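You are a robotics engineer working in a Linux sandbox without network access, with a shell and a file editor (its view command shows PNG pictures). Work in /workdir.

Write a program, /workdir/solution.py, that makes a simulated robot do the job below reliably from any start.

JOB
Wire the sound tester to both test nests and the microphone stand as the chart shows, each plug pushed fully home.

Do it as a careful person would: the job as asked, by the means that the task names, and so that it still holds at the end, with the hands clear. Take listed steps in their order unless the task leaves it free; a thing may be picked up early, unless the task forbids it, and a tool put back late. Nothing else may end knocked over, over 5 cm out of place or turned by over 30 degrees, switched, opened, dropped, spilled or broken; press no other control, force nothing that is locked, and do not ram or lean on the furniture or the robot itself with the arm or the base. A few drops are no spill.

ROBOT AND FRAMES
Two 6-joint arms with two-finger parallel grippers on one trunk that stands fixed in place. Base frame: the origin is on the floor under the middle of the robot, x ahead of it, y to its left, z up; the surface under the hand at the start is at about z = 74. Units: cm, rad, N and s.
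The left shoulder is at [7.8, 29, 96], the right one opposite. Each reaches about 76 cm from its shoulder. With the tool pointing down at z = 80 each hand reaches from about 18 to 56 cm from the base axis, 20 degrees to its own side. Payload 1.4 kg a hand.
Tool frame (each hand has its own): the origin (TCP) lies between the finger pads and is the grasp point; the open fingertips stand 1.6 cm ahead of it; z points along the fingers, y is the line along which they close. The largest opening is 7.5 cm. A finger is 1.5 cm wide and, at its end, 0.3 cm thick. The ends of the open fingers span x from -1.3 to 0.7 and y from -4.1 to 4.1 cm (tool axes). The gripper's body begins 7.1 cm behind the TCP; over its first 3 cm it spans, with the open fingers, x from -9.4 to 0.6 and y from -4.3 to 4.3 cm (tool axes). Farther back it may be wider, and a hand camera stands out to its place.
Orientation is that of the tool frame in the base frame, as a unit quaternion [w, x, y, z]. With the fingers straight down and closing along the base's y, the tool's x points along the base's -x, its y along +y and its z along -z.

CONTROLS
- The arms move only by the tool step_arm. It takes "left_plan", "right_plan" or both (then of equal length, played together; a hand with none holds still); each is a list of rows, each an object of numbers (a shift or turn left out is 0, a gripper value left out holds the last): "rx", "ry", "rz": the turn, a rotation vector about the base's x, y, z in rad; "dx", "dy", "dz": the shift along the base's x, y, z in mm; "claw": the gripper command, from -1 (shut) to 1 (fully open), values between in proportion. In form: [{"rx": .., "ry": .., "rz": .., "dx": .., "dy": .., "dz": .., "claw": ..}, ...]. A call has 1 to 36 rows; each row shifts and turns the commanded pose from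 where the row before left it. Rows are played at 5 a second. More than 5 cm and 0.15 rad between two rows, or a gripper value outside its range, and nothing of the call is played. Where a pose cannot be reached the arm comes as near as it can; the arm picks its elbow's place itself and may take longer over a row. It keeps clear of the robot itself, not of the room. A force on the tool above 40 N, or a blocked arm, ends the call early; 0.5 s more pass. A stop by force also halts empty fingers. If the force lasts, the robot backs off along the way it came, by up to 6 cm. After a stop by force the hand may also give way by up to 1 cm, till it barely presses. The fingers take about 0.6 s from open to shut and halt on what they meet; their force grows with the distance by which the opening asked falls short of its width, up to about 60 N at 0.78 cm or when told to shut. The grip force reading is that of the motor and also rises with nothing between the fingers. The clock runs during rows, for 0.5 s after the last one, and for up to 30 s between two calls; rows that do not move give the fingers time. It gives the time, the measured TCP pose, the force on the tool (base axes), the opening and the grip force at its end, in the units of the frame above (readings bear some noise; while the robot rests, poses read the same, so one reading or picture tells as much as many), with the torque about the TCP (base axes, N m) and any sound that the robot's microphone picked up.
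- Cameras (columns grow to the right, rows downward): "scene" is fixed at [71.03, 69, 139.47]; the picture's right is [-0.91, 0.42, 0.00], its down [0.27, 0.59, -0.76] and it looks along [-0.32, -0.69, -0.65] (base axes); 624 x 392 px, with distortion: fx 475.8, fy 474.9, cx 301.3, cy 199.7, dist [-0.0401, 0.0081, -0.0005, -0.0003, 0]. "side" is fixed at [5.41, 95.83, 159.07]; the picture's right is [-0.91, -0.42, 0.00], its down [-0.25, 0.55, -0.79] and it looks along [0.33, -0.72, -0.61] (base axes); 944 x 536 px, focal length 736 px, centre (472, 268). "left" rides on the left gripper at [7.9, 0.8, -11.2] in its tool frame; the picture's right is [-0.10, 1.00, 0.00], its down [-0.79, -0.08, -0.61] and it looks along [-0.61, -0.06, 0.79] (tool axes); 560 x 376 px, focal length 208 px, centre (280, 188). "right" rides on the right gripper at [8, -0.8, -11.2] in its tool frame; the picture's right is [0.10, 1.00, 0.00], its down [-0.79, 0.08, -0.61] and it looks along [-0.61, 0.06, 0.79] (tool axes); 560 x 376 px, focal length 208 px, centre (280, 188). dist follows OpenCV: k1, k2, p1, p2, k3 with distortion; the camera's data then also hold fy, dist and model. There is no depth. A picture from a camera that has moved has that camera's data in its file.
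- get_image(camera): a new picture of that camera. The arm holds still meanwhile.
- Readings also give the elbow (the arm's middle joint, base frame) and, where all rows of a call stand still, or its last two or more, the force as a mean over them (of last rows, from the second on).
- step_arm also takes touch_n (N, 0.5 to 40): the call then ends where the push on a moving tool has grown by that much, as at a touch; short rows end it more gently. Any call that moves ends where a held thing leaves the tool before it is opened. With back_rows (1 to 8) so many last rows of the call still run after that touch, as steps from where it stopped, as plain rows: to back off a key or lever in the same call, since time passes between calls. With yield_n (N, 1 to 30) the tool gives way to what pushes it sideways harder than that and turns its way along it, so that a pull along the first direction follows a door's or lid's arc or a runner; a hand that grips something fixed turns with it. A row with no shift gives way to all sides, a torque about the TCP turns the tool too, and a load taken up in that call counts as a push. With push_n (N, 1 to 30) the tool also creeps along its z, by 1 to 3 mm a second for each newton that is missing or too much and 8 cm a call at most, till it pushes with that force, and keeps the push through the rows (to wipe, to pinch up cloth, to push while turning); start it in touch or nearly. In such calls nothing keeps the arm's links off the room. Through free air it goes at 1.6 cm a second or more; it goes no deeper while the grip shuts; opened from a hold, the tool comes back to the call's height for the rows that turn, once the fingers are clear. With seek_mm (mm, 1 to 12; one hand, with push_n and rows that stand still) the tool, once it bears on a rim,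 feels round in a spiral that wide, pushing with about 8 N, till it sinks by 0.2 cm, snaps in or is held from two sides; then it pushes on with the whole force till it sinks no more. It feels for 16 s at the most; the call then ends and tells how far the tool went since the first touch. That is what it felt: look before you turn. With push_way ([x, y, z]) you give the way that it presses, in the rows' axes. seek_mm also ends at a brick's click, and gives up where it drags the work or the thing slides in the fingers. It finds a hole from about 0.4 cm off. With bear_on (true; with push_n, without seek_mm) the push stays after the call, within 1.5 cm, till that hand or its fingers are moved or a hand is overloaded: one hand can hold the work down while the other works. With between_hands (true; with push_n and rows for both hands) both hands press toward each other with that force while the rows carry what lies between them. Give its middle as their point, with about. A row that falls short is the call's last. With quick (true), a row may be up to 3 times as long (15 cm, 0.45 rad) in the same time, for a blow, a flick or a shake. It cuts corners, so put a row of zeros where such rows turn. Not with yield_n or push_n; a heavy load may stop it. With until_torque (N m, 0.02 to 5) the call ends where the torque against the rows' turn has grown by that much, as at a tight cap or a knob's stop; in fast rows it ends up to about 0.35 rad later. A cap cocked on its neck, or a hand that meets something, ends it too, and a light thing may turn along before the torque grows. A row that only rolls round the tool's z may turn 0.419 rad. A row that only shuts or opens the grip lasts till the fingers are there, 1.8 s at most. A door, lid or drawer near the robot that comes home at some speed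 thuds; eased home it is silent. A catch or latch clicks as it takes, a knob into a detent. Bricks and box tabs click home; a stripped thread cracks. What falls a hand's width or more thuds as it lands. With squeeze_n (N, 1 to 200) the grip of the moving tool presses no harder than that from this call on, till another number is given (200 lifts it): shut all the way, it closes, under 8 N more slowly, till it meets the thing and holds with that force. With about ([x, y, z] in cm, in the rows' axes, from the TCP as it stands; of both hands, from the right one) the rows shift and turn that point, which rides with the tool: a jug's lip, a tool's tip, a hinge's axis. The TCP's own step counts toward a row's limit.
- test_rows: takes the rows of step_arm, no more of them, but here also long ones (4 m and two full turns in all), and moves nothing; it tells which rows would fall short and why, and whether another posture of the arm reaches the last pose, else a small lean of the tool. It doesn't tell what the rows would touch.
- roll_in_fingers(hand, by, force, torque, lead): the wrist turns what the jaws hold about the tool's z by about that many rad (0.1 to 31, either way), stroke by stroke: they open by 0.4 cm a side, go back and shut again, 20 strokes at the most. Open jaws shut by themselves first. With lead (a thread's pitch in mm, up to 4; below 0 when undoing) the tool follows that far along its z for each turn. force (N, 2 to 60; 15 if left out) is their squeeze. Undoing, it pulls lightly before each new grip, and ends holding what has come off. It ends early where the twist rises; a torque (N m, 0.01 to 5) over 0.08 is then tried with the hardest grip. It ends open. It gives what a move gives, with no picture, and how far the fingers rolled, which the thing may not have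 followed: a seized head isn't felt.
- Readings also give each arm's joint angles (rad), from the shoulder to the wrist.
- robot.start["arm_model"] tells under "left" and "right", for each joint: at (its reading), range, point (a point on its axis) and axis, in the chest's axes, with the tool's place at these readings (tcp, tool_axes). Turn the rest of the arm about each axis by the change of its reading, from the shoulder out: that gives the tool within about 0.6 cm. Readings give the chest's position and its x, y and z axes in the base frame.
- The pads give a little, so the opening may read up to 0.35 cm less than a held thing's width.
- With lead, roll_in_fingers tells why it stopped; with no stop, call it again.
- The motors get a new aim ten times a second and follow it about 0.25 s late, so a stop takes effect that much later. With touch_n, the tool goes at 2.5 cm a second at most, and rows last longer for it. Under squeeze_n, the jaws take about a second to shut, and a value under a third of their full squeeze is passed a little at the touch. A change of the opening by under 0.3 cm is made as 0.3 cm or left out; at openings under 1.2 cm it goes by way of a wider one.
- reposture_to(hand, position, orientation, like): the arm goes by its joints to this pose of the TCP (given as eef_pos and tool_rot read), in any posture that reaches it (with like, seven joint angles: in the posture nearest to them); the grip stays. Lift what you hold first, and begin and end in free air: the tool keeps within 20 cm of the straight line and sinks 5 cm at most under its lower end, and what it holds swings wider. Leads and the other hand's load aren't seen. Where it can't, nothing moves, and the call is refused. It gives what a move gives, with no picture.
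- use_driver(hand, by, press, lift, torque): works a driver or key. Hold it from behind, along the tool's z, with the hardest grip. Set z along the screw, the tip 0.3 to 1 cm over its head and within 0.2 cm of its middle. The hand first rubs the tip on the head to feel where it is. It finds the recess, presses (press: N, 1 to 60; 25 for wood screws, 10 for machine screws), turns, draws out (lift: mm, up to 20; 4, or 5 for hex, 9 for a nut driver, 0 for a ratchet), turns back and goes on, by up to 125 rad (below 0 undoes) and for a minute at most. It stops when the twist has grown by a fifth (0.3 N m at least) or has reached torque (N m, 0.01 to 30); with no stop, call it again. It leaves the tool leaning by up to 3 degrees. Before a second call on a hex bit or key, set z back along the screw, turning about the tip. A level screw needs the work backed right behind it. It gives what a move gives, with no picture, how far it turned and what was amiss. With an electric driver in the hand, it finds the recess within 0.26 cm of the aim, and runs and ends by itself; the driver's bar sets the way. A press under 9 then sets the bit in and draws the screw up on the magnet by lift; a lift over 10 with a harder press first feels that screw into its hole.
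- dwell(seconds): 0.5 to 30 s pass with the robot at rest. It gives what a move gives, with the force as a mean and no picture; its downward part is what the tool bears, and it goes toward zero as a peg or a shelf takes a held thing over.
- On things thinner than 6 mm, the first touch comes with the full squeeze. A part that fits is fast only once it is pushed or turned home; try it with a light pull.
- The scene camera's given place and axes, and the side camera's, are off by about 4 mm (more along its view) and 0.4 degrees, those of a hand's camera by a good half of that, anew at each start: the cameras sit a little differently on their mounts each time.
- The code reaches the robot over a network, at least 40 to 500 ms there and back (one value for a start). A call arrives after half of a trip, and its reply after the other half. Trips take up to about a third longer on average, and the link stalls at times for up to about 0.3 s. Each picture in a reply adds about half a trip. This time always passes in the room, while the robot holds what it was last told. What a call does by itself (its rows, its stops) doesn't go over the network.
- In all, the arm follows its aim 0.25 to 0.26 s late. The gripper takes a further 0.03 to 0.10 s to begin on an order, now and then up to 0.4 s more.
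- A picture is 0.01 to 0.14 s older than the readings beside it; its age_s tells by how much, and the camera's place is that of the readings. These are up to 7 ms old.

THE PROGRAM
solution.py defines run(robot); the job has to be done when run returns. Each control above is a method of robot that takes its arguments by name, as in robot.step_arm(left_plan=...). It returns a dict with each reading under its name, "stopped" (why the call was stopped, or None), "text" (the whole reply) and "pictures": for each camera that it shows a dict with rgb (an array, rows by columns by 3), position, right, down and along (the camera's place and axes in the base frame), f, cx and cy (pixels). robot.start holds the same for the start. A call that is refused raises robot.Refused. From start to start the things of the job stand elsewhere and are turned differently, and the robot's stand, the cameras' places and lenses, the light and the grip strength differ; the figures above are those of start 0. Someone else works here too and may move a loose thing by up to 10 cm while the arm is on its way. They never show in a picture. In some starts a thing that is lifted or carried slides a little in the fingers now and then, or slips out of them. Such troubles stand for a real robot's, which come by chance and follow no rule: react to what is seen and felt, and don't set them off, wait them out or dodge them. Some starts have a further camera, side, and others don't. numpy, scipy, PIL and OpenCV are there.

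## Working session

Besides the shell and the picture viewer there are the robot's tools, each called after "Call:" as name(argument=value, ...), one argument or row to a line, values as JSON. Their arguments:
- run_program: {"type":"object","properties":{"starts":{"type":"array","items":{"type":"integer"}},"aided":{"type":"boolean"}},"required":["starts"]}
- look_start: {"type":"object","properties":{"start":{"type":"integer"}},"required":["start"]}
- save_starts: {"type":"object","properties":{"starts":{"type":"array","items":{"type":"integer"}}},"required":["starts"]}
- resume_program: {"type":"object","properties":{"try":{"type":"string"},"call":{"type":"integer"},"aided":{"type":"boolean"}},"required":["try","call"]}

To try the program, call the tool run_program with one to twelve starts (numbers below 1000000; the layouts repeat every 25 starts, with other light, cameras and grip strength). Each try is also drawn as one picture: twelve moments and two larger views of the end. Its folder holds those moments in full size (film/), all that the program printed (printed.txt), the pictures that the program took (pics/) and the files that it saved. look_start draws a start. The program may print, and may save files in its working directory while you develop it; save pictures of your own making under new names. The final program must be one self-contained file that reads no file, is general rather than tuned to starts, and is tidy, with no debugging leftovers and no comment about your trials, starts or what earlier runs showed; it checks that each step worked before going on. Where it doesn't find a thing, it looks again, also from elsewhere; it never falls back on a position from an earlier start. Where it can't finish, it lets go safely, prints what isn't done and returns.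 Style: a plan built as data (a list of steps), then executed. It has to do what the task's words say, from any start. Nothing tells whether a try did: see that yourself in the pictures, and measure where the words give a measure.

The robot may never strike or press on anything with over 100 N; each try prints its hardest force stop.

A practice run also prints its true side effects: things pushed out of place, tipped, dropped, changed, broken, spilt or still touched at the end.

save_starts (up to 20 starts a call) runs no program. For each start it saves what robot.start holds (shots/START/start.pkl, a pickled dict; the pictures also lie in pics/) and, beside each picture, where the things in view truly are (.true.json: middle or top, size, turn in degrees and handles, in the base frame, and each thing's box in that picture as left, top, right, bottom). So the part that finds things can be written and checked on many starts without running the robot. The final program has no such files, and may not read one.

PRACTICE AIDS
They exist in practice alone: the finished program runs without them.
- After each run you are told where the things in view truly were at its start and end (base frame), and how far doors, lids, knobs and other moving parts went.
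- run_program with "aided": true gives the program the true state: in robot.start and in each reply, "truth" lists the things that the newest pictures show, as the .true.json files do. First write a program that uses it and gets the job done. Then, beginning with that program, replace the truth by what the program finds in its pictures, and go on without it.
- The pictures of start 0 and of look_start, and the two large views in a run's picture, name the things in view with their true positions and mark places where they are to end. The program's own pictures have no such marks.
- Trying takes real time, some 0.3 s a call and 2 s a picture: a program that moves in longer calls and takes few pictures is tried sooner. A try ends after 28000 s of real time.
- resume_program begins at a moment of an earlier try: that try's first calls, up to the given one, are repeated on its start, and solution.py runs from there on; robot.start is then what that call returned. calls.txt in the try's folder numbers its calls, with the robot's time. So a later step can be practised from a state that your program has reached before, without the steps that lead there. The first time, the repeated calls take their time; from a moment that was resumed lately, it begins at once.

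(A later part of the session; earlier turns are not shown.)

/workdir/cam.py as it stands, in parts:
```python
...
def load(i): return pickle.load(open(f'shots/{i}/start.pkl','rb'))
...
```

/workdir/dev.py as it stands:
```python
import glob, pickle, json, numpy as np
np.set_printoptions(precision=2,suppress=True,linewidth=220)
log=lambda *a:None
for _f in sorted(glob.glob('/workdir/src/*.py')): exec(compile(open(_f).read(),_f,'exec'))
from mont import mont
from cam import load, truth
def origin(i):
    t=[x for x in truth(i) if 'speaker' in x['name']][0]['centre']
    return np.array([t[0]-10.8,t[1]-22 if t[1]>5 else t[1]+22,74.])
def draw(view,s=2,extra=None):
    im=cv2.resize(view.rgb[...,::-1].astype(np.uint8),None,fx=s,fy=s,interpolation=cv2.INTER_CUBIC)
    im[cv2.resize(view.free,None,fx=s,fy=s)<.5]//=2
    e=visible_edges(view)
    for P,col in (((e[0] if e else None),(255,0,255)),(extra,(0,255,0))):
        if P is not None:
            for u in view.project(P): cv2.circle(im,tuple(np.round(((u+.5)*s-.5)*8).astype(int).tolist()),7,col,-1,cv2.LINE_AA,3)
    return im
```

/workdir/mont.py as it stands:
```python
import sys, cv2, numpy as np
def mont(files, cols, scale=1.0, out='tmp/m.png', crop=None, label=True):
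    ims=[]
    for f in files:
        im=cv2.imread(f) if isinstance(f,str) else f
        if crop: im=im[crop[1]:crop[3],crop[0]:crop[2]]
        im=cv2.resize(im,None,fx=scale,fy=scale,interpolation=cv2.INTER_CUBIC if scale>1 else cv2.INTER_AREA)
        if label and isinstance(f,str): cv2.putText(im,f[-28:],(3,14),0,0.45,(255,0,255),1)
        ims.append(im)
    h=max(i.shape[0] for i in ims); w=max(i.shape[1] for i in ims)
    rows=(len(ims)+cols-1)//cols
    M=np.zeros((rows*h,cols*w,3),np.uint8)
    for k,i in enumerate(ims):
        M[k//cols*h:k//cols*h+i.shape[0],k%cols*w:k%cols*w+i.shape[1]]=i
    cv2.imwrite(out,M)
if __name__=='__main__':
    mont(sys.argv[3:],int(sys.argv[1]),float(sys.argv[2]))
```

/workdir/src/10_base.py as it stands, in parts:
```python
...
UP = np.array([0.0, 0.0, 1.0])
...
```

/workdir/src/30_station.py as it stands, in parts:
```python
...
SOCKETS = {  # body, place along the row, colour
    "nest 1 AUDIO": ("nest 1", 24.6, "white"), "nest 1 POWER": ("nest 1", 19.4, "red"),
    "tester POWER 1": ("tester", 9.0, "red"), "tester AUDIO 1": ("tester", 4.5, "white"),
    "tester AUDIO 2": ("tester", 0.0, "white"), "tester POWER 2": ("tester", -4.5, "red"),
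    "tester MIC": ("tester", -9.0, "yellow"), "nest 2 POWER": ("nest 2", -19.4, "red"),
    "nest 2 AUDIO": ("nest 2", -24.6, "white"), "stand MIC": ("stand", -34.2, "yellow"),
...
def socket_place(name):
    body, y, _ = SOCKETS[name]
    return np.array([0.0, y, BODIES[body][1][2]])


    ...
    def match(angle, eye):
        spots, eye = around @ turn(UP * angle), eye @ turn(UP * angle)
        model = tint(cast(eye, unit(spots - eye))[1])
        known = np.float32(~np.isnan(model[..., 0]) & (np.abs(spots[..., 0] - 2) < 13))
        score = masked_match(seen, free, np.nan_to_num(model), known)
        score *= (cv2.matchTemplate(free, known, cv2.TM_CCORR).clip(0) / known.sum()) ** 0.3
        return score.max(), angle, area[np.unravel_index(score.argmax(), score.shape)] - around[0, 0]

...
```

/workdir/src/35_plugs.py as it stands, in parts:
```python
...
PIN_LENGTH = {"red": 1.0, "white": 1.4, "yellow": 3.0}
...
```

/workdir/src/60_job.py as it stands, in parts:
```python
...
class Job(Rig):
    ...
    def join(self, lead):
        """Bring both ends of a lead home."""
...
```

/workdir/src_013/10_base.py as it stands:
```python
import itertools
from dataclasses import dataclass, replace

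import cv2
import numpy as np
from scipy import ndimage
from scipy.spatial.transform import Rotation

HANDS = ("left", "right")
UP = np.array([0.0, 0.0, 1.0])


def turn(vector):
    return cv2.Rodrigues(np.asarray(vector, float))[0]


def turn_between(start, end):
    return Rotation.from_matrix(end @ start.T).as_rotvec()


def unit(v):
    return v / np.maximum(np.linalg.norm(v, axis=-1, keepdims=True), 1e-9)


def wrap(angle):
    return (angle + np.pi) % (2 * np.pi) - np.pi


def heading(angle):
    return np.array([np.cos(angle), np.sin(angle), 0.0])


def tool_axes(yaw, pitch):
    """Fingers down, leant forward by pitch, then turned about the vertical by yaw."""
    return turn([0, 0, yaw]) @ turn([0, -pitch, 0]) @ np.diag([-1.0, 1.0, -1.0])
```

View /workdir/tmp/m.png

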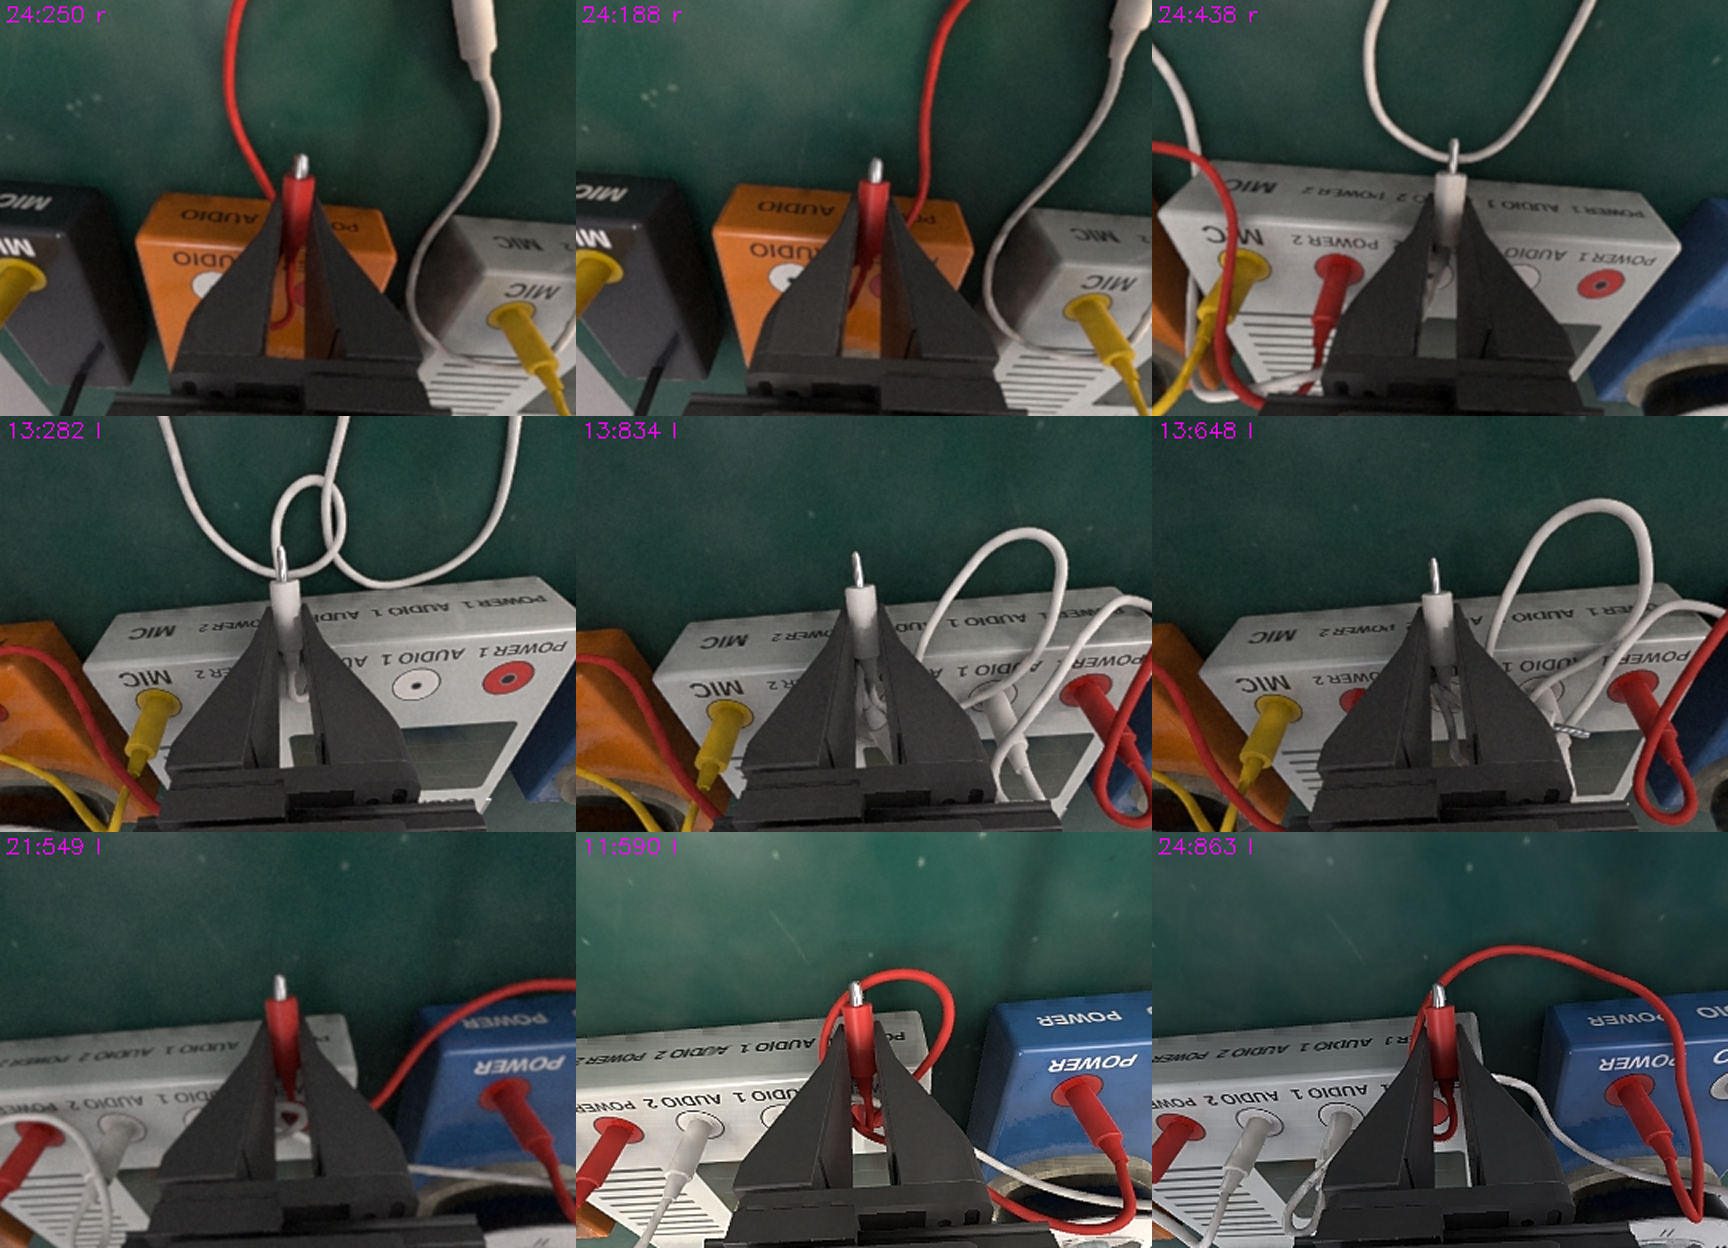

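```bash
cd /workdir && cat > pk.py <<'E'
"pk.py run start:n ... pecks of the attempt holding picture n"
import glob,re,sys
for a in sys.argv[2:]:
    st,n=a.split(':'); d=glob.glob('runs/*%s_start%s'%(sys.argv[1],st))[0]
    b=[b for b in open(d+'/out.txt').read().split('== ') if '#%s '%n in b][0]; print(a,b.split('\n')[0][:20])
    s=''
    for l in b.split('\n'):
        m=re.match(r' +F( 6|10) q(\S+) seen \[(.*?)\] #(\d+).*?(?:true-est \[(.*?)\] tilt (\d+))?$',l)
        if m: print('  ',pk,m.group(1),'q'+m.group(2),'#'+m.group(4),'seen',*m.group(3).split(),'| t-e',*(m.group(5) or '').split(),m.group(6))
        m=re.match(r' +peck (\S+)',l)
        if m: pk=m.group(1)
        m=re.match(r' +push (\d+) \[(.*?)\]',l)
        if m: s+=' %s:%s'%(m.group(1),m.group(2).split()[2])
        if 'heard' in l: s+=' SNAP'
    print('  ',s)
E
python3 pk.py 015 11:244 21:238 15:482 21:417 15:613 0:84
```

```text
11:244 tester AUDIO 2 t=396
   -0.00  6 q0.72 #255 seen 0.12 -0.02 -0.16 | t-e -0.23 0.04 0.06 1
   -0.00 10 q0.70 #257 seen 0.18 0.01 -0.2 | t-e -0.24 -0.07 -0. 0
   -0.08  6 q0.71 #264 seen -0.09 -0.28 -0.05 | t-e -0.2 -0.03 0.05 0
   -0.08  6 q0.71 #278 seen -0.11 -0.09 -0.05 | t-e -0.2 0.01 0.05 1
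   -0.05  6 q0.69 #291 seen -0.27 0.07 -0.06 | t-e -0.24 -0.03 0.06 1
   -0.03  6 q0.69 #300 seen -0.04 -0.09 -0.05 | t-e -0.27 0.02 0.05 1
   -0.00  6 q0.70 #311 seen -0.12 0.1 -0.06 | t-e -0.31 -0.02 0.06 1
   0.37  6 q0.68 #322 seen 0.25 0.04 -0.52 | t-e -0.25 -0.03 0.02 1
    9:-1.22 9:-1.35 SNAP 12:-2.01 12:-2.08
21:238 tester AUDIO 2 t=378
   -0.00  6 q0.68 #249 seen -0.13 0.01 -0.04 | t-e 0.15 -0.02 -0.06 2
   0.12  6 q0.71 #256 seen 0.21 -0.02 0.09 | t-e 0.16 -0.01 -0.09 2
   0.02  6 q0.68 #263 seen -0.01 0.09 0.07 | t-e 0.1 -0.03 -0.07 2
   -0.33  6 q0.67 #276 seen -0.21 -0.01 -0.3 | t-e 0.15 -0.05 -0.1 2
   -0.33 10 q0.66 #278 seen -0.2 -0.01 -0.73 | t-e 0.13 -0.04 -0.07 2
    9:-1.09 12:-1.38 SNAP 15:-1.89 15:-1.84
15:482 nest 1 POWER t=771 c
   -0.00  6 q0.47 #500 seen -0.13 -0.25 -0.24 | t-e 0.28 0.08 0.39 2
   -0.00 10 q0.49 #502 seen -0.23 -0.19 -0.28 | t-e 0.39 0.03 0.53 3
   0.02  6 q0.61 #516 seen 0.2 0.21 0.02 | t-e 0.16 0.02 -0.02 2
   -0.00  6 q0.60 #529 seen 0.15 -0.03 -0.07 | t-e 0.08 -0.01 0.07 2
   -0.10  6 q0.63 #542 seen 0.07 0.13 -0.08 | t-e 0.11 0.04 0.08 2
   -0.13  6 q0.63 #551 seen -0.01 0.22 -0.07 | t-e 0.05 0.02 0.07 2
   -0.13  6 q0.63 #565 seen 0.03 0.34 -0.04 | t-e 0.08 0.02 0.04 2
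   -0.13  6 q0.60 #576 seen -0.06 0.16 -0.11 | t-e 0.09 0.06 0.01 2
   -0.13 10 q0.48 #578 seen -0.51 -0.06 -0.58 | t-e 0.39 0.01 0.43 2
    9:-0.82 12:-1.05 15:-1.28 18:-1.69 SNAP 18:-1.9 18:-1.77
21:417 nest 1 AUDIO t=666 c
   -0.00  6 q0.78 #428 seen 0.17 -0.09 -0.05 | t-e -0.14 -0.02 0.05 4
   -0.08  6 q0.79 #435 seen -0.09 -0.06 -0.03 | t-e -0.1 -0.04 0.03 4
   0.07  6 q0.81 #446 seen 0.18 0.07 -0.09 | t-e -0.16 0.03 0.09 4
   -0.25  6 q0.78 #453 seen -0.21 -0.03 -0.06 | t-e -0.18 -0.06 0.06 4
   0.02  6 q0.81 #460 seen 0.07 0.01 -0.06 | t-e -0.17 -0.01 0.06 5
   0.40  6 q0.80 #467 seen 0.37 0.01 -0.46 | t-e -0.19 -0.01 0.06 5
    9:-1.02 9:-1.02 12:-1.32 15:-1.55 SNAP 18:-2.06 18:-2.35
15:613 tester POWER 1 t=956
   -0.00  6 q0.62 #624 seen 0.06 -0.06 -0.05 | t-e 0.04 0.1 0.05 7
   -0.15  6 q0.59 #631 seen -0.36 -0.06 -0.32 | t-e 0.05 0.01 0.12 7
   -0.15 10 q0.53 #633 seen -0.61 -0.07 -0.68 | t-e 0.27 0.01 0.63 7
    9:-0.9 12:-1.12 15:-1.37 18:-1.62 21:-1.74 24:-2.16 24:-2.39 27:-2.46 30:-2.67
0:84 tester MIC t=102 cro
   -0.00  6 q0.74 #95 seen 0.08 0.05 -0.89 | t-e 0.06 0. -0.01 2
    9:-1.79 9:-2.08 12:-2.33 15:-2.55 18:-3.53 SNAP
```

```bash
cd /workdir && cat > a26.py <<'E'
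"history of seated plugs"
from dev import *
import sys
from collections import Counter
C=Counter()
for d in sorted(glob.glob('runs/%s_start*'%sys.argv[1])):
    K=pickle.load(open(d+'/keep.pkl','rb'))
    for s,(b,y,c) in SOCKETS.items():
        H=[]
        for k in K:
            if k['o'] is None: continue
            for t in k['truth']:
                if t['name']==c+' plug':
                    e=np.array(t['centre'])-k['o']-socket_place(s)-UP*(4-PIN_LENGTH[c])/2
                    if np.linalg.norm(e)<.45 and k['opening']>2:
                        h=(round(e[2],1)+0,t['tilt'])
                        if not H or H[-1][1]!=h: H.append((k['n'],h))
        if H: C[c,H[-1][1][0]]+=1
        if H and (max(h[1][0] for h in H)>.05 or max(h[1][1] for h in H)>3): print(d[5:],s,' '.join('%d:%.1f/%d'%(n,*h) for n,h in H[:7]))
print(sorted(C.items()))
E
python3 a26.py '01[45]'; cat > a27.py <<'E'
import sys; sys.argv=['','015']
from a21 import *
A=np.array([[r['p']['b'],r['p']['e'][0],r['p']['e'][1],r['b0']['em'][1],r['b0']['b'],r['p']['m'][1],r['sh'],r['p']['c']=='y',r['p']['g']] for r in R if r['p']['e'][1]<.2 and r['p']['g']<.22 and r['sh']==r['sh']])
for y,name in ((A[:,0],'beta'),(A[:,5],'Mz')):
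  for cols in ([],[2],[2,3],[2,3,4],[2,3,4,7],[2,3,4,7,8]):
    X=np.c_[np.ones(len(A)),A[:,cols]]; w=np.linalg.lstsq(X,y,rcond=None)[0]; e=y-X@w; print(name,cols,w.round(3),'sd %.2f max %.2f'%(e.std(),abs(e).max()),len(A))
E
python3 a27.py
```

```text
014_start1 tester POWER 2 218:0.1/3 723:0.1/2
014_start3 tester POWER 2 190:0.1/3 468:0.1/2
015_start0 nest 1 POWER 461:0.1/0 509:0.1/1
015_start1 tester POWER 1 503:0.1/2
015_start1 tester POWER 2 212:0.0/3 301:0.0/2 503:0.1/2
015_start11 tester POWER 1 624:0.1/3
015_start15 nest 1 POWER 590:0.1/3 650:0.1/1 861:0.1/3
015_start15 tester POWER 1 650:0.4/3 717:0.4/4 747:0.4/3 861:0.4/2
015_start15 tester POWER 2 210:0.1/3 343:0.1/2
015_start21 tester POWER 2 211:0.2/3
015_start21 nest 2 POWER 162:0.1/4 211:0.1/2 339:0.1/1
015_start23 nest 2 POWER 200:0.1/3 252:0.1/1 385:0.1/0
015_start24 tester POWER 1 888:0.1/3
[(('red', np.float64(0.0)), 43), (('red', np.float64(0.1)), 11), (('red', np.float64(0.2)), 1), (('red', np.float64(0.4)), 1), (('white', np.float64(0.0)), 55), (('yellow', np.float64(0.0)), 27)]
beta [] [30.5] sd 2.46 max 6.70 75
beta [2] [29.23 -4.48] sd 2.29 max 5.80 75
beta [2, 3] [22.78 -5.07  6.43] sd 2.12 max 6.12 75
beta [2, 3, 4] [22.24 -4.94  6.96  0.1 ] sd 2.04 max 5.61 75
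beta [2, 3, 4, 7] [22.73 -5.11  6.51  0.1  -0.43] sd 2.04 max 5.72 75
beta [2, 3, 4, 7, 8] [23.82 -4.27  6.24  0.08 -0.94 -9.8 ] sd 1.97 max 5.12 75
Mz [] [0.79] sd 0.15 max 0.58 75
Mz [2] [0.82 0.1 ] sd 0.15 max 0.54 75
Mz [2, 3] [0.13 0.04 0.69] sd 0.11 max 0.30 75
Mz [2, 3, 4] [0.11 0.04 0.71 0.  ] sd 0.11 max 0.30 75
Mz [2, 3, 4, 7] [ 0.2   0.01  0.63  0.   -0.08] sd 0.11 max 0.28 75
Mz [2, 3, 4, 7, 8] [ 0.19  0.    0.63  0.   -0.07  0.09] sd 0.11 max 0.28 75
```

```bash
cd /workdir && cat mk.sh && wc -l src/*.py exp/dbg.py && cat src/10_base.py src/20_view.py src/30_station.py
```

```text
#!/bin/bash
# mk.sh [d]  -> solution.py (d: with the logging lines)
cd /workdir
if [ -n "$1" ]; then cat src/*.py exp/dbg.py > solution.py; else cat src/*.py | grep -v '#D$' > solution.py; fi
python3 -m py_compile solution.py && wc -l solution.py
   46 src/10_base.py
   91 src/20_view.py
  194 src/30_station.py
  209 src/35_plugs.py
   91 src/37_leads.py
  174 src/40_arm.py
  120 src/50_motion.py
   63 src/55_grips.py
  191 src/58_insertion.py
  287 src/60_job.py
   67 exp/dbg.py
 1533 total
import itertools
from dataclasses import dataclass, replace
from functools import partial

import cv2
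import numpy as np
from scipy import ndimage
from scipy.spatial.transform import Rotation

HANDS = ("left", "right")
UP = np.array([0.0, 0.0, 1.0])


class Setback(Exception):
    """A step didn't work and has to be tried afresh."""


class Stopped(Setback):
    """A move ended before its last row."""


def turn(vector):
    return cv2.Rodrigues(np.asarray(vector, float))[0]


def turn_between(start, end):
    return Rotation.from_matrix(end @ start.T).as_rotvec()


def unit(v):
    return v / np.maximum(np.linalg.norm(v, axis=-1, keepdims=True), 1e-9)


def wrap(angle):
    return (angle + np.pi) % (2 * np.pi) - np.pi


def heading(angle):
    return np.array([np.cos(angle), np.sin(angle), 0.0])


def tool_axes(yaw, pitch):
    """Fingers down, leant forward by pitch, then turned about the vertical by yaw."""
    return turn([0, 0, yaw]) @ turn([0, -pitch, 0]) @ np.diag([-1.0, 1.0, -1.0])


# ---------------------------------------------------------------- pictures

class View:
    """A picture with its camera; the columns of R are right, down and along."""

    def __init__(self, data):
        self.p = np.array(data["position"], float)
        self.R = Rotation.from_matrix(np.array([data["right"], data["down"], data["along"]]).T).as_matrix()
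        self.K = np.array([[data["f"], 0, data["cx"] - 0.5], [0, data.get("fy", data["f"]), data["cy"] - 0.5],
                           [0, 0, 1.0]])
        self.dist = np.array(data.get("dist", np.zeros(5)), float)
        self.rgb = np.asarray(data["rgb"], np.float32)
        self.lab = cv2.cvtColor(self.rgb / 255, cv2.COLOR_RGB2Lab)
        self.free = np.ones(self.rgb.shape[:2], np.float32)
        self.maps, self.quality = {}, 0.0

    def project(self, points, p=None, R=None):
        local = (points - (self.p if p is None else p)) @ (self.R if R is None else R)
        depth = np.maximum(local[..., 2], 1e-3)
        x, y = np.clip(local[..., 0] / depth, -3, 3), np.clip(local[..., 1] / depth, -3, 3)
        k1, k2, p1, p2, k3 = self.dist
        r = np.minimum(x * x + y * y, 1.0)
        gain = 1 + r * (k1 + r * (k2 + r * k3))
        x, y = x * gain + 2 * p1 * x * y + p2 * (r + 2 * x * x), y * gain + p1 * (r + 2 * y * y) + 2 * p2 * x * y
        return np.stack([x * self.K[0, 0] + self.K[0, 2], y * self.K[1, 1] + self.K[1, 2]], -1)

    def rays(self, pixels):
        flat = cv2.undistortPoints(np.reshape(pixels, (-1, 1, 2)).astype(float), self.K, self.dist)[:, 0]
        return unit(np.c_[flat, np.ones(len(flat))] @ self.R.T).reshape(np.shape(pixels)[:-1] + (3,))

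    def sees(self, points):
        return sample(self.free, self.project(points)) > 0.99


def sample(image, pixels):
    """Interpolated values at pixels of any shape; zero outside the image."""
    flat = np.reshape(pixels, (-1, 2)).astype(np.float32)
    padded = np.pad(flat, ((0, 1024 - len(flat) % 1024), (0, 0))).reshape(-1, 1024, 2)
    values = cv2.remap(image, padded, None, cv2.INTER_LINEAR)
    return values.reshape((-1,) + image.shape[2:])[:len(flat)].reshape(np.shape(pixels)[:-1] + image.shape[2:])


def across(view, points, tangents):
    """Pixels of points on edges, and the edges' normals in the picture."""
    pixels = view.project(points)
    along = unit(view.project(points + 0.05 * tangents) - pixels)
    return pixels, np.stack([along[:, 1], -along[:, 0]], -1)


def find_edges(view, pixels, normals, reach, contrast=None, spread=1.5):
    """Offset along each normal to the likeliest edge, and a weight for it.

    contrast is the expected direction of the colour step, or zero where it is unknown."""
    steps = np.arange(-reach - 1, reach + 1.01, 0.5)
    side = np.stack([-normals[:, 1], normals[:, 0]], -1)
    places = pixels[:, None] + steps[None, :, None] * normals[:, None]
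    profile = np.mean([sample(view.lab, places + t * side[:, None]) for t in np.linspace(-spread, spread, 5)], 0)
    slope = ndimage.gaussian_filter1d(profile, 1.4, axis=1, order=1, mode="nearest") * 2
    strength = np.linalg.norm(slope, axis=2)
    if contrast is not None:
        strength = np.where(contrast.any(1)[:, None], np.einsum("nsc,nc->ns", slope, contrast), strength)
    peak = np.zeros(strength.shape, bool)
    peak[:, 2:-2] = (strength[:, 2:-2] >= strength[:, 1:-3]) & (strength[:, 2:-2] > strength[:, 3:-1])
    merit = np.where(peak, np.sqrt(np.maximum(strength, 0)) * np.exp(-0.7 * (steps / reach) ** 2), 0)
    best, rows = np.clip(merit.argmax(1), 1, len(steps) - 2), np.arange(len(pixels))
    a, b, c = (strength[rows, best + i] for i in (-1, 0, 1))
    offset = steps[best] + np.clip(0.25 * (a - c) / np.minimum(a - 2 * b + c, -1e-6), -0.5, 0.5)
    clear = (sample(view.free, places[:, [0, -1]]) > 0.99).all(1)
    return offset, np.clip((b - 1.0) / 4.0, 0, 1) * (merit.max(1) > 0) * clear


def fit_edges(place, start, prior, information, pixels, normals, weights, scale):
    """Robust least squares for the parameters with which place() puts its pixels on the found edges."""
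    x = start.copy()
    for _ in range(5):
        now = place(x)
        error = ((now - pixels) * normals).sum(1)
        jacobian = np.stack([((place(x + d) - now) * normals).sum(1) for d in 1e-4 * np.eye(len(x))], 1) / 1e-4
        w = weights / (1 + (error / scale) ** 2) ** 2
        normal = (jacobian.T * w) @ jacobian + information
        x = x - np.linalg.solve(normal, (jacobian.T * w) @ error + information @ (x - prior))
    return x, normal, ((place(x) - pixels) * normals).sum(1)


def tint(rgb):
    """Colour apart from brightness, and a little of the brightness."""
    total = rgb.sum(-1) + 40
    return np.stack([(rgb[..., 0] - rgb[..., 1]) / total, (rgb[..., 2] - (rgb[..., 0] + rgb[..., 1]) / 2) / total,
                     0.1 * np.log(total)], -1).astype(np.float32)


# ---------------------------------------------------------------- the station

# Build of the station in cm. Origin: on the bench under the tester's middle socket.
BODIES = {  # lowest corner, highest corner, colour
    "nest 1": ((-3.0, 15.8, 0.1), (16.0, 28.2, 4.2), (55, 95, 160)),
    "tester": ((-3.0, -12.0, 0.1), (19.4, 12.0, 4.8), (180, 185, 182)),
    "nest 2": ((-3.0, -28.2, 0.1), (16.0, -15.8, 4.2), (215, 120, 40)),
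    "stand": ((-3.0, -37.1, 0.1), (11.9, -31.3, 4.2), (55, 55, 60)),
}
SPEAKERS = [((6.3, y - 5.3, 4.2), (15.3, y + 5.3, 9.0)) for y in (22.0, -22.0)]
SOCKETS = {  # body, place along the row, colour
    "nest 1 AUDIO": ("nest 1", 24.6, "white"), "nest 1 POWER": ("nest 1", 19.4, "red"),
    "tester POWER 1": ("tester", 9.0, "red"), "tester AUDIO 1": ("tester", 4.5, "white"),
    "tester AUDIO 2": ("tester", 0.0, "white"), "tester POWER 2": ("tester", -4.5, "red"),
    "tester MIC": ("tester", -9.0, "yellow"), "nest 2 POWER": ("nest 2", -19.4, "red"),
    "nest 2 AUDIO": ("nest 2", -24.6, "white"), "stand MIC": ("stand", -34.2, "yellow"),
}
FRONT, RING_RADIUS, BEVEL = -3.0, 1.12, 0.28
BENCH = 74.0  # about, above the floor
PAINT = {"red": (190, 55, 55), "white": (225, 225, 222), "yellow": (220, 185, 50), "bench": (40, 85, 72)}


def socket_place(name):
    body, y, _ = SOCKETS[name]
    return np.array([0.0, y, BODIES[body][1][2]])


def ground_height(points, margin=0.0, seated=()):
    """Height of what stands under points: the bench, the station's bodies, or the plugs in the seated sockets."""
    height = np.zeros(np.shape(points)[:-1])
    plugs = [(socket_place(name) - [0.7, 1.5, 0], socket_place(name) + [0.7, 1.5, 5.0]) for name in seated]
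    for low, high, *_ in list(BODIES.values()) + SPEAKERS + plugs:
        over = ((points[..., :2] > np.subtract(low[:2], margin)) & (points[..., :2] < np.add(high[:2], margin))).all(-1)
        height = np.maximum(height, over * high[2])
    return height


def cast(origin, rays):
    """Distance to, and colour of, what each ray meets on the bare station; NaN colour where unknown."""
    rays = np.where(np.abs(rays) < 1e-9, 1e-9, rays)
    distance = np.where(rays[..., 2] < 0, -origin[2] / rays[..., 2], 1e3)
    spot = origin + rays * distance[..., None]
    on_bench = (np.abs(spot[..., 0] + 6) < 26) & (np.abs(spot[..., 1] + 3) < 37)
    colour = np.where(on_bench[..., None], PAINT["bench"], np.nan)
    for low, high, paint in list(BODIES.values()) + [(*s, (np.nan,) * 3) for s in SPEAKERS]:
        a, b = (low - origin) / rays, (high - origin) / rays
        enter = np.minimum(a, b)
        near = enter.max(-1)
        hit = (near < np.maximum(a, b).min(-1)) & (near > 0) & (near < distance)
        distance = np.where(hit, near, distance)
        colour[hit] = np.where(enter[hit].argmax(-1) == 2, 1.0, 0.7)[:, None] * paint
    spot = origin + rays * distance[..., None]
    for name, (_, _, paint) in SOCKETS.items():
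        colour[np.linalg.norm(spot - socket_place(name), axis=-1) < RING_RADIUS] = PAINT[paint]
    return distance, colour


def station_edges(eye):
    """Points along the bodies' rounded edges and the sockets' rings, their tangents, and how far each is trusted."""
    points, tangents, outward = [], [], []
    for low, high, _ in BODIES.values():
        core = np.array([low, high]) + [[BEVEL], [-BEVEL]]
        for axis, count in enumerate((18, 24, 9)):
            u, v = (axis + 1) % 3, (axis + 2) % 3
            for i, j, t in np.ndindex(2, 2, count):
                point, out = np.zeros((2, 3))
                point[[axis, u, v]] = np.interp(t, (-1, count), core[:, axis]), core[i, u], core[j, v]
                out[[u, v]] = 2 * i - 1, 2 * j - 1
                points.append(point)
                tangents.append(np.eye(3)[axis])
                outward.append(out / np.sqrt(2))
    grazing = unit(np.cross(tangents, np.array(points) - eye))
    lean = (grazing * outward).sum(1, keepdims=True)
    outline = np.abs(lean) > 0.707
    keep = outline[:, 0] | (np.array(outward)[:, 2] > 0)
    trust = list(np.where(outline[:, 0], 0.5, 0.2)[keep])
    points = list((points + BEVEL * np.where(outline, grazing * np.sign(lean), outward))[keep])
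    tangents = list(np.array(tangents)[keep])
    for name in SOCKETS:
        for angle in np.arange(20) * np.pi / 10:
            points.append(socket_place(name) + RING_RADIUS * heading(angle))
            tangents.append(heading(angle + np.pi / 2))
            trust.append(1.0)
    return np.array(points), np.array(tangents), np.array(trust)


def visible_edges(view):
    """The station's edges in sight, with the colour step that each should show."""
    points, tangents, trust = station_edges(view.p)
    rays = points - view.p
    keep = view.sees(points) & (cast(view.p, unit(rays))[0] > np.linalg.norm(rays, axis=1) - 1.0)
    points, tangents, trust = points[keep], tangents[keep], trust[keep]
    if len(points) < 20:
        return None
    pixels, normals = across(view, points, tangents)
    sides = np.stack([cast(view.p, view.rays(pixels + s * normals))[1] for s in (-1.0, 1.0)])
    lab = cv2.cvtColor(np.nan_to_num(sides).astype(np.float32) / 255, cv2.COLOR_RGB2Lab)
    step = lab[1] - lab[0]
    telling = ~np.isnan(sides).any((0, 2)) & (np.linalg.norm(step[:, 1:], axis=1) + 0.5 * abs(step[:, 0]) > 20)
    return points, tangents, trust, unit(step) * telling[:, None]


def aim_by_colour(view, reach):
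    """Turn the camera so that the station's painted areas fall where the picture has them."""
    size = np.array(view.free.shape[::-1]) // 2
    margin = reach // 2
    grid = np.stack(np.meshgrid(*(np.arange(-margin, n + margin) * 2 + 0.5 for n in size)), -1)
    model = tint(cast(view.p, view.rays(grid))[1])
    known = (~np.isnan(model[..., 0])).astype(np.float32)
    free = (cv2.resize(view.free, size, interpolation=cv2.INTER_AREA) > 0.99).astype(np.float32)
    seen = tint(cv2.resize(view.rgb, size, interpolation=cv2.INTER_AREA))
    best = (-np.inf, None)
    for roll in np.arange(-2, 3) * reach * 0.0015:
        spin = cv2.getRotationMatrix2D(tuple(view.K[:2, 2] / 2 + margin), np.degrees(roll), 1)
        a, mask = (cv2.warpAffine(m, spin, known.shape[::-1]) for m in (np.nan_to_num(model), known))
        score = masked_match(a, mask, seen, free)
        row, column = np.unravel_index(score.argmax(), score.shape)
        if score.max() > best[0]:
            best = (score.max(), np.array([-(row - margin) * 2 / view.K[0, 0], (column - margin) * 2 / view.K[0, 0], roll]))
    view.R = view.R @ turn(best[1])
    return best[0]


def masked_match(large, large_mask, small, small_mask):
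    """Normalised correlation of two masked colour images at each place of the small one in the large."""
    def slide(a, b):
        return cv2.matchTemplate(np.float32(a), np.float32(b), cv2.TM_CCORR)
    count = np.maximum(slide(large_mask, small_mask), 1)
    cross = spread_a = spread_b = 0
    for c in range(3):
        a, b = large[..., c] * large_mask, small[..., c] * small_mask
        sum_a, sum_b = slide(a, small_mask), slide(large_mask, b)
        cross = cross + slide(a, b) - sum_a * sum_b / count
        spread_a = spread_a + slide(a * large[..., c], small_mask) - sum_a ** 2 / count
        spread_b = spread_b + slide(large_mask, b * small[..., c]) - sum_b ** 2 / count
    return cross / np.sqrt(np.maximum(spread_a, 1) * np.maximum(spread_b, 1))


def register(view, pivot, covariance, reaches, by_colour=False):
    """Fit the camera's pose to the station's edges.

    Gives the share of edges found, the change (a shift, and a turn about pivot) and its covariance."""
    p0, R0 = view.p, view.R
    if by_colour:
        aim_by_colour(view, 40)
    first_turn = turn_between(R0, view.R)
    x = np.r_[p0 - pivot - turn(first_turn) @ (p0 - pivot), first_turn]

    def pose(x):
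        change = turn(x[3:])
        return pivot + x[:3] + change @ (p0 - pivot), change @ R0

    for reach in reaches:
        edges = visible_edges(view)
        if edges is None:
            return 0.0, x, covariance
        points, tangents, trust, contrast = edges
        pixels, normals = across(view, points, tangents)
        offset, weights = find_edges(view, pixels, normals, reach, contrast)
        x, normal, error = fit_edges(lambda x: view.project(points, *pose(x)), x, np.zeros(6), np.linalg.inv(covariance),
                                     pixels + offset[:, None] * normals, normals, weights * trust,
                                     0.35 * reach + 0.3)
        view.p, view.R = pose(x)
    return np.mean((np.abs(error) < 1.0) & (weights > 0)), x, np.linalg.inv(normal)


def find_station(view):
    """Move a view from the base frame into the station's; gives the base's place and heading there, or None."""
    def grid(xs, ys):
        return np.stack(np.broadcast_arrays(xs[:, None], ys[None], 4.4), -1)

    area, around = grid(np.arange(5, 95, 0.5), np.arange(-80, 80, 0.5)), grid(np.arange(-20, 20, 0.5), np.arange(-44, 44, 0.5))
    area = area + UP * BENCH
    seen, free = tint(sample(view.rgb, view.project(area))), np.float32(view.sees(area))

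    def match(angle, eye):
        spots, eye = around @ turn(UP * angle), eye @ turn(UP * angle)
        model = tint(cast(eye, unit(spots - eye))[1])
        known = np.float32(~np.isnan(model[..., 0]) & (np.abs(spots[..., 0] - 2) < 13))
        score = masked_match(seen, free, np.nan_to_num(model), known)
        score *= (cv2.matchTemplate(free, known, cv2.TM_CCORR).clip(0) / known.sum()) ** 0.3
        return score.max(), angle, area[np.unravel_index(score.argmax(), score.shape)] - around[0, 0]

    p, R, fits = view.p, view.R, []
    rough = max((match(angle, UP * 1000) for angle in (-0.25, 0, 0.25)), key=lambda guess: guess[0])[2]
    guesses = sorted((match(angle, p - rough) for angle in np.radians(np.arange(-24, 25, 3))), key=lambda guess: -guess[0])
    for (_, angle, origin), by_colour in itertools.product(guesses[:3], (False, True)):
        view.p, view.R = (p - origin) @ turn(UP * angle), turn(-UP * angle) @ R
        doubt = np.diag([1.5, 1.5, 0.8, 0.03, 0.03, 0.06]) ** 2
        fits.append((register(view, np.zeros(3), doubt, (8, 5, 3, 2, 2), by_colour)[0], view.p, view.R))
    view.quality, view.p, view.R = max(fits, key=lambda fit: fit[0])
    base = view.R @ R.T
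    angle = np.arctan2(base[1, 0], base[0, 0])
    return np.r_[turn(UP * angle) @ (view.p @ base - p), angle] if view.quality > 0.65 else None
```

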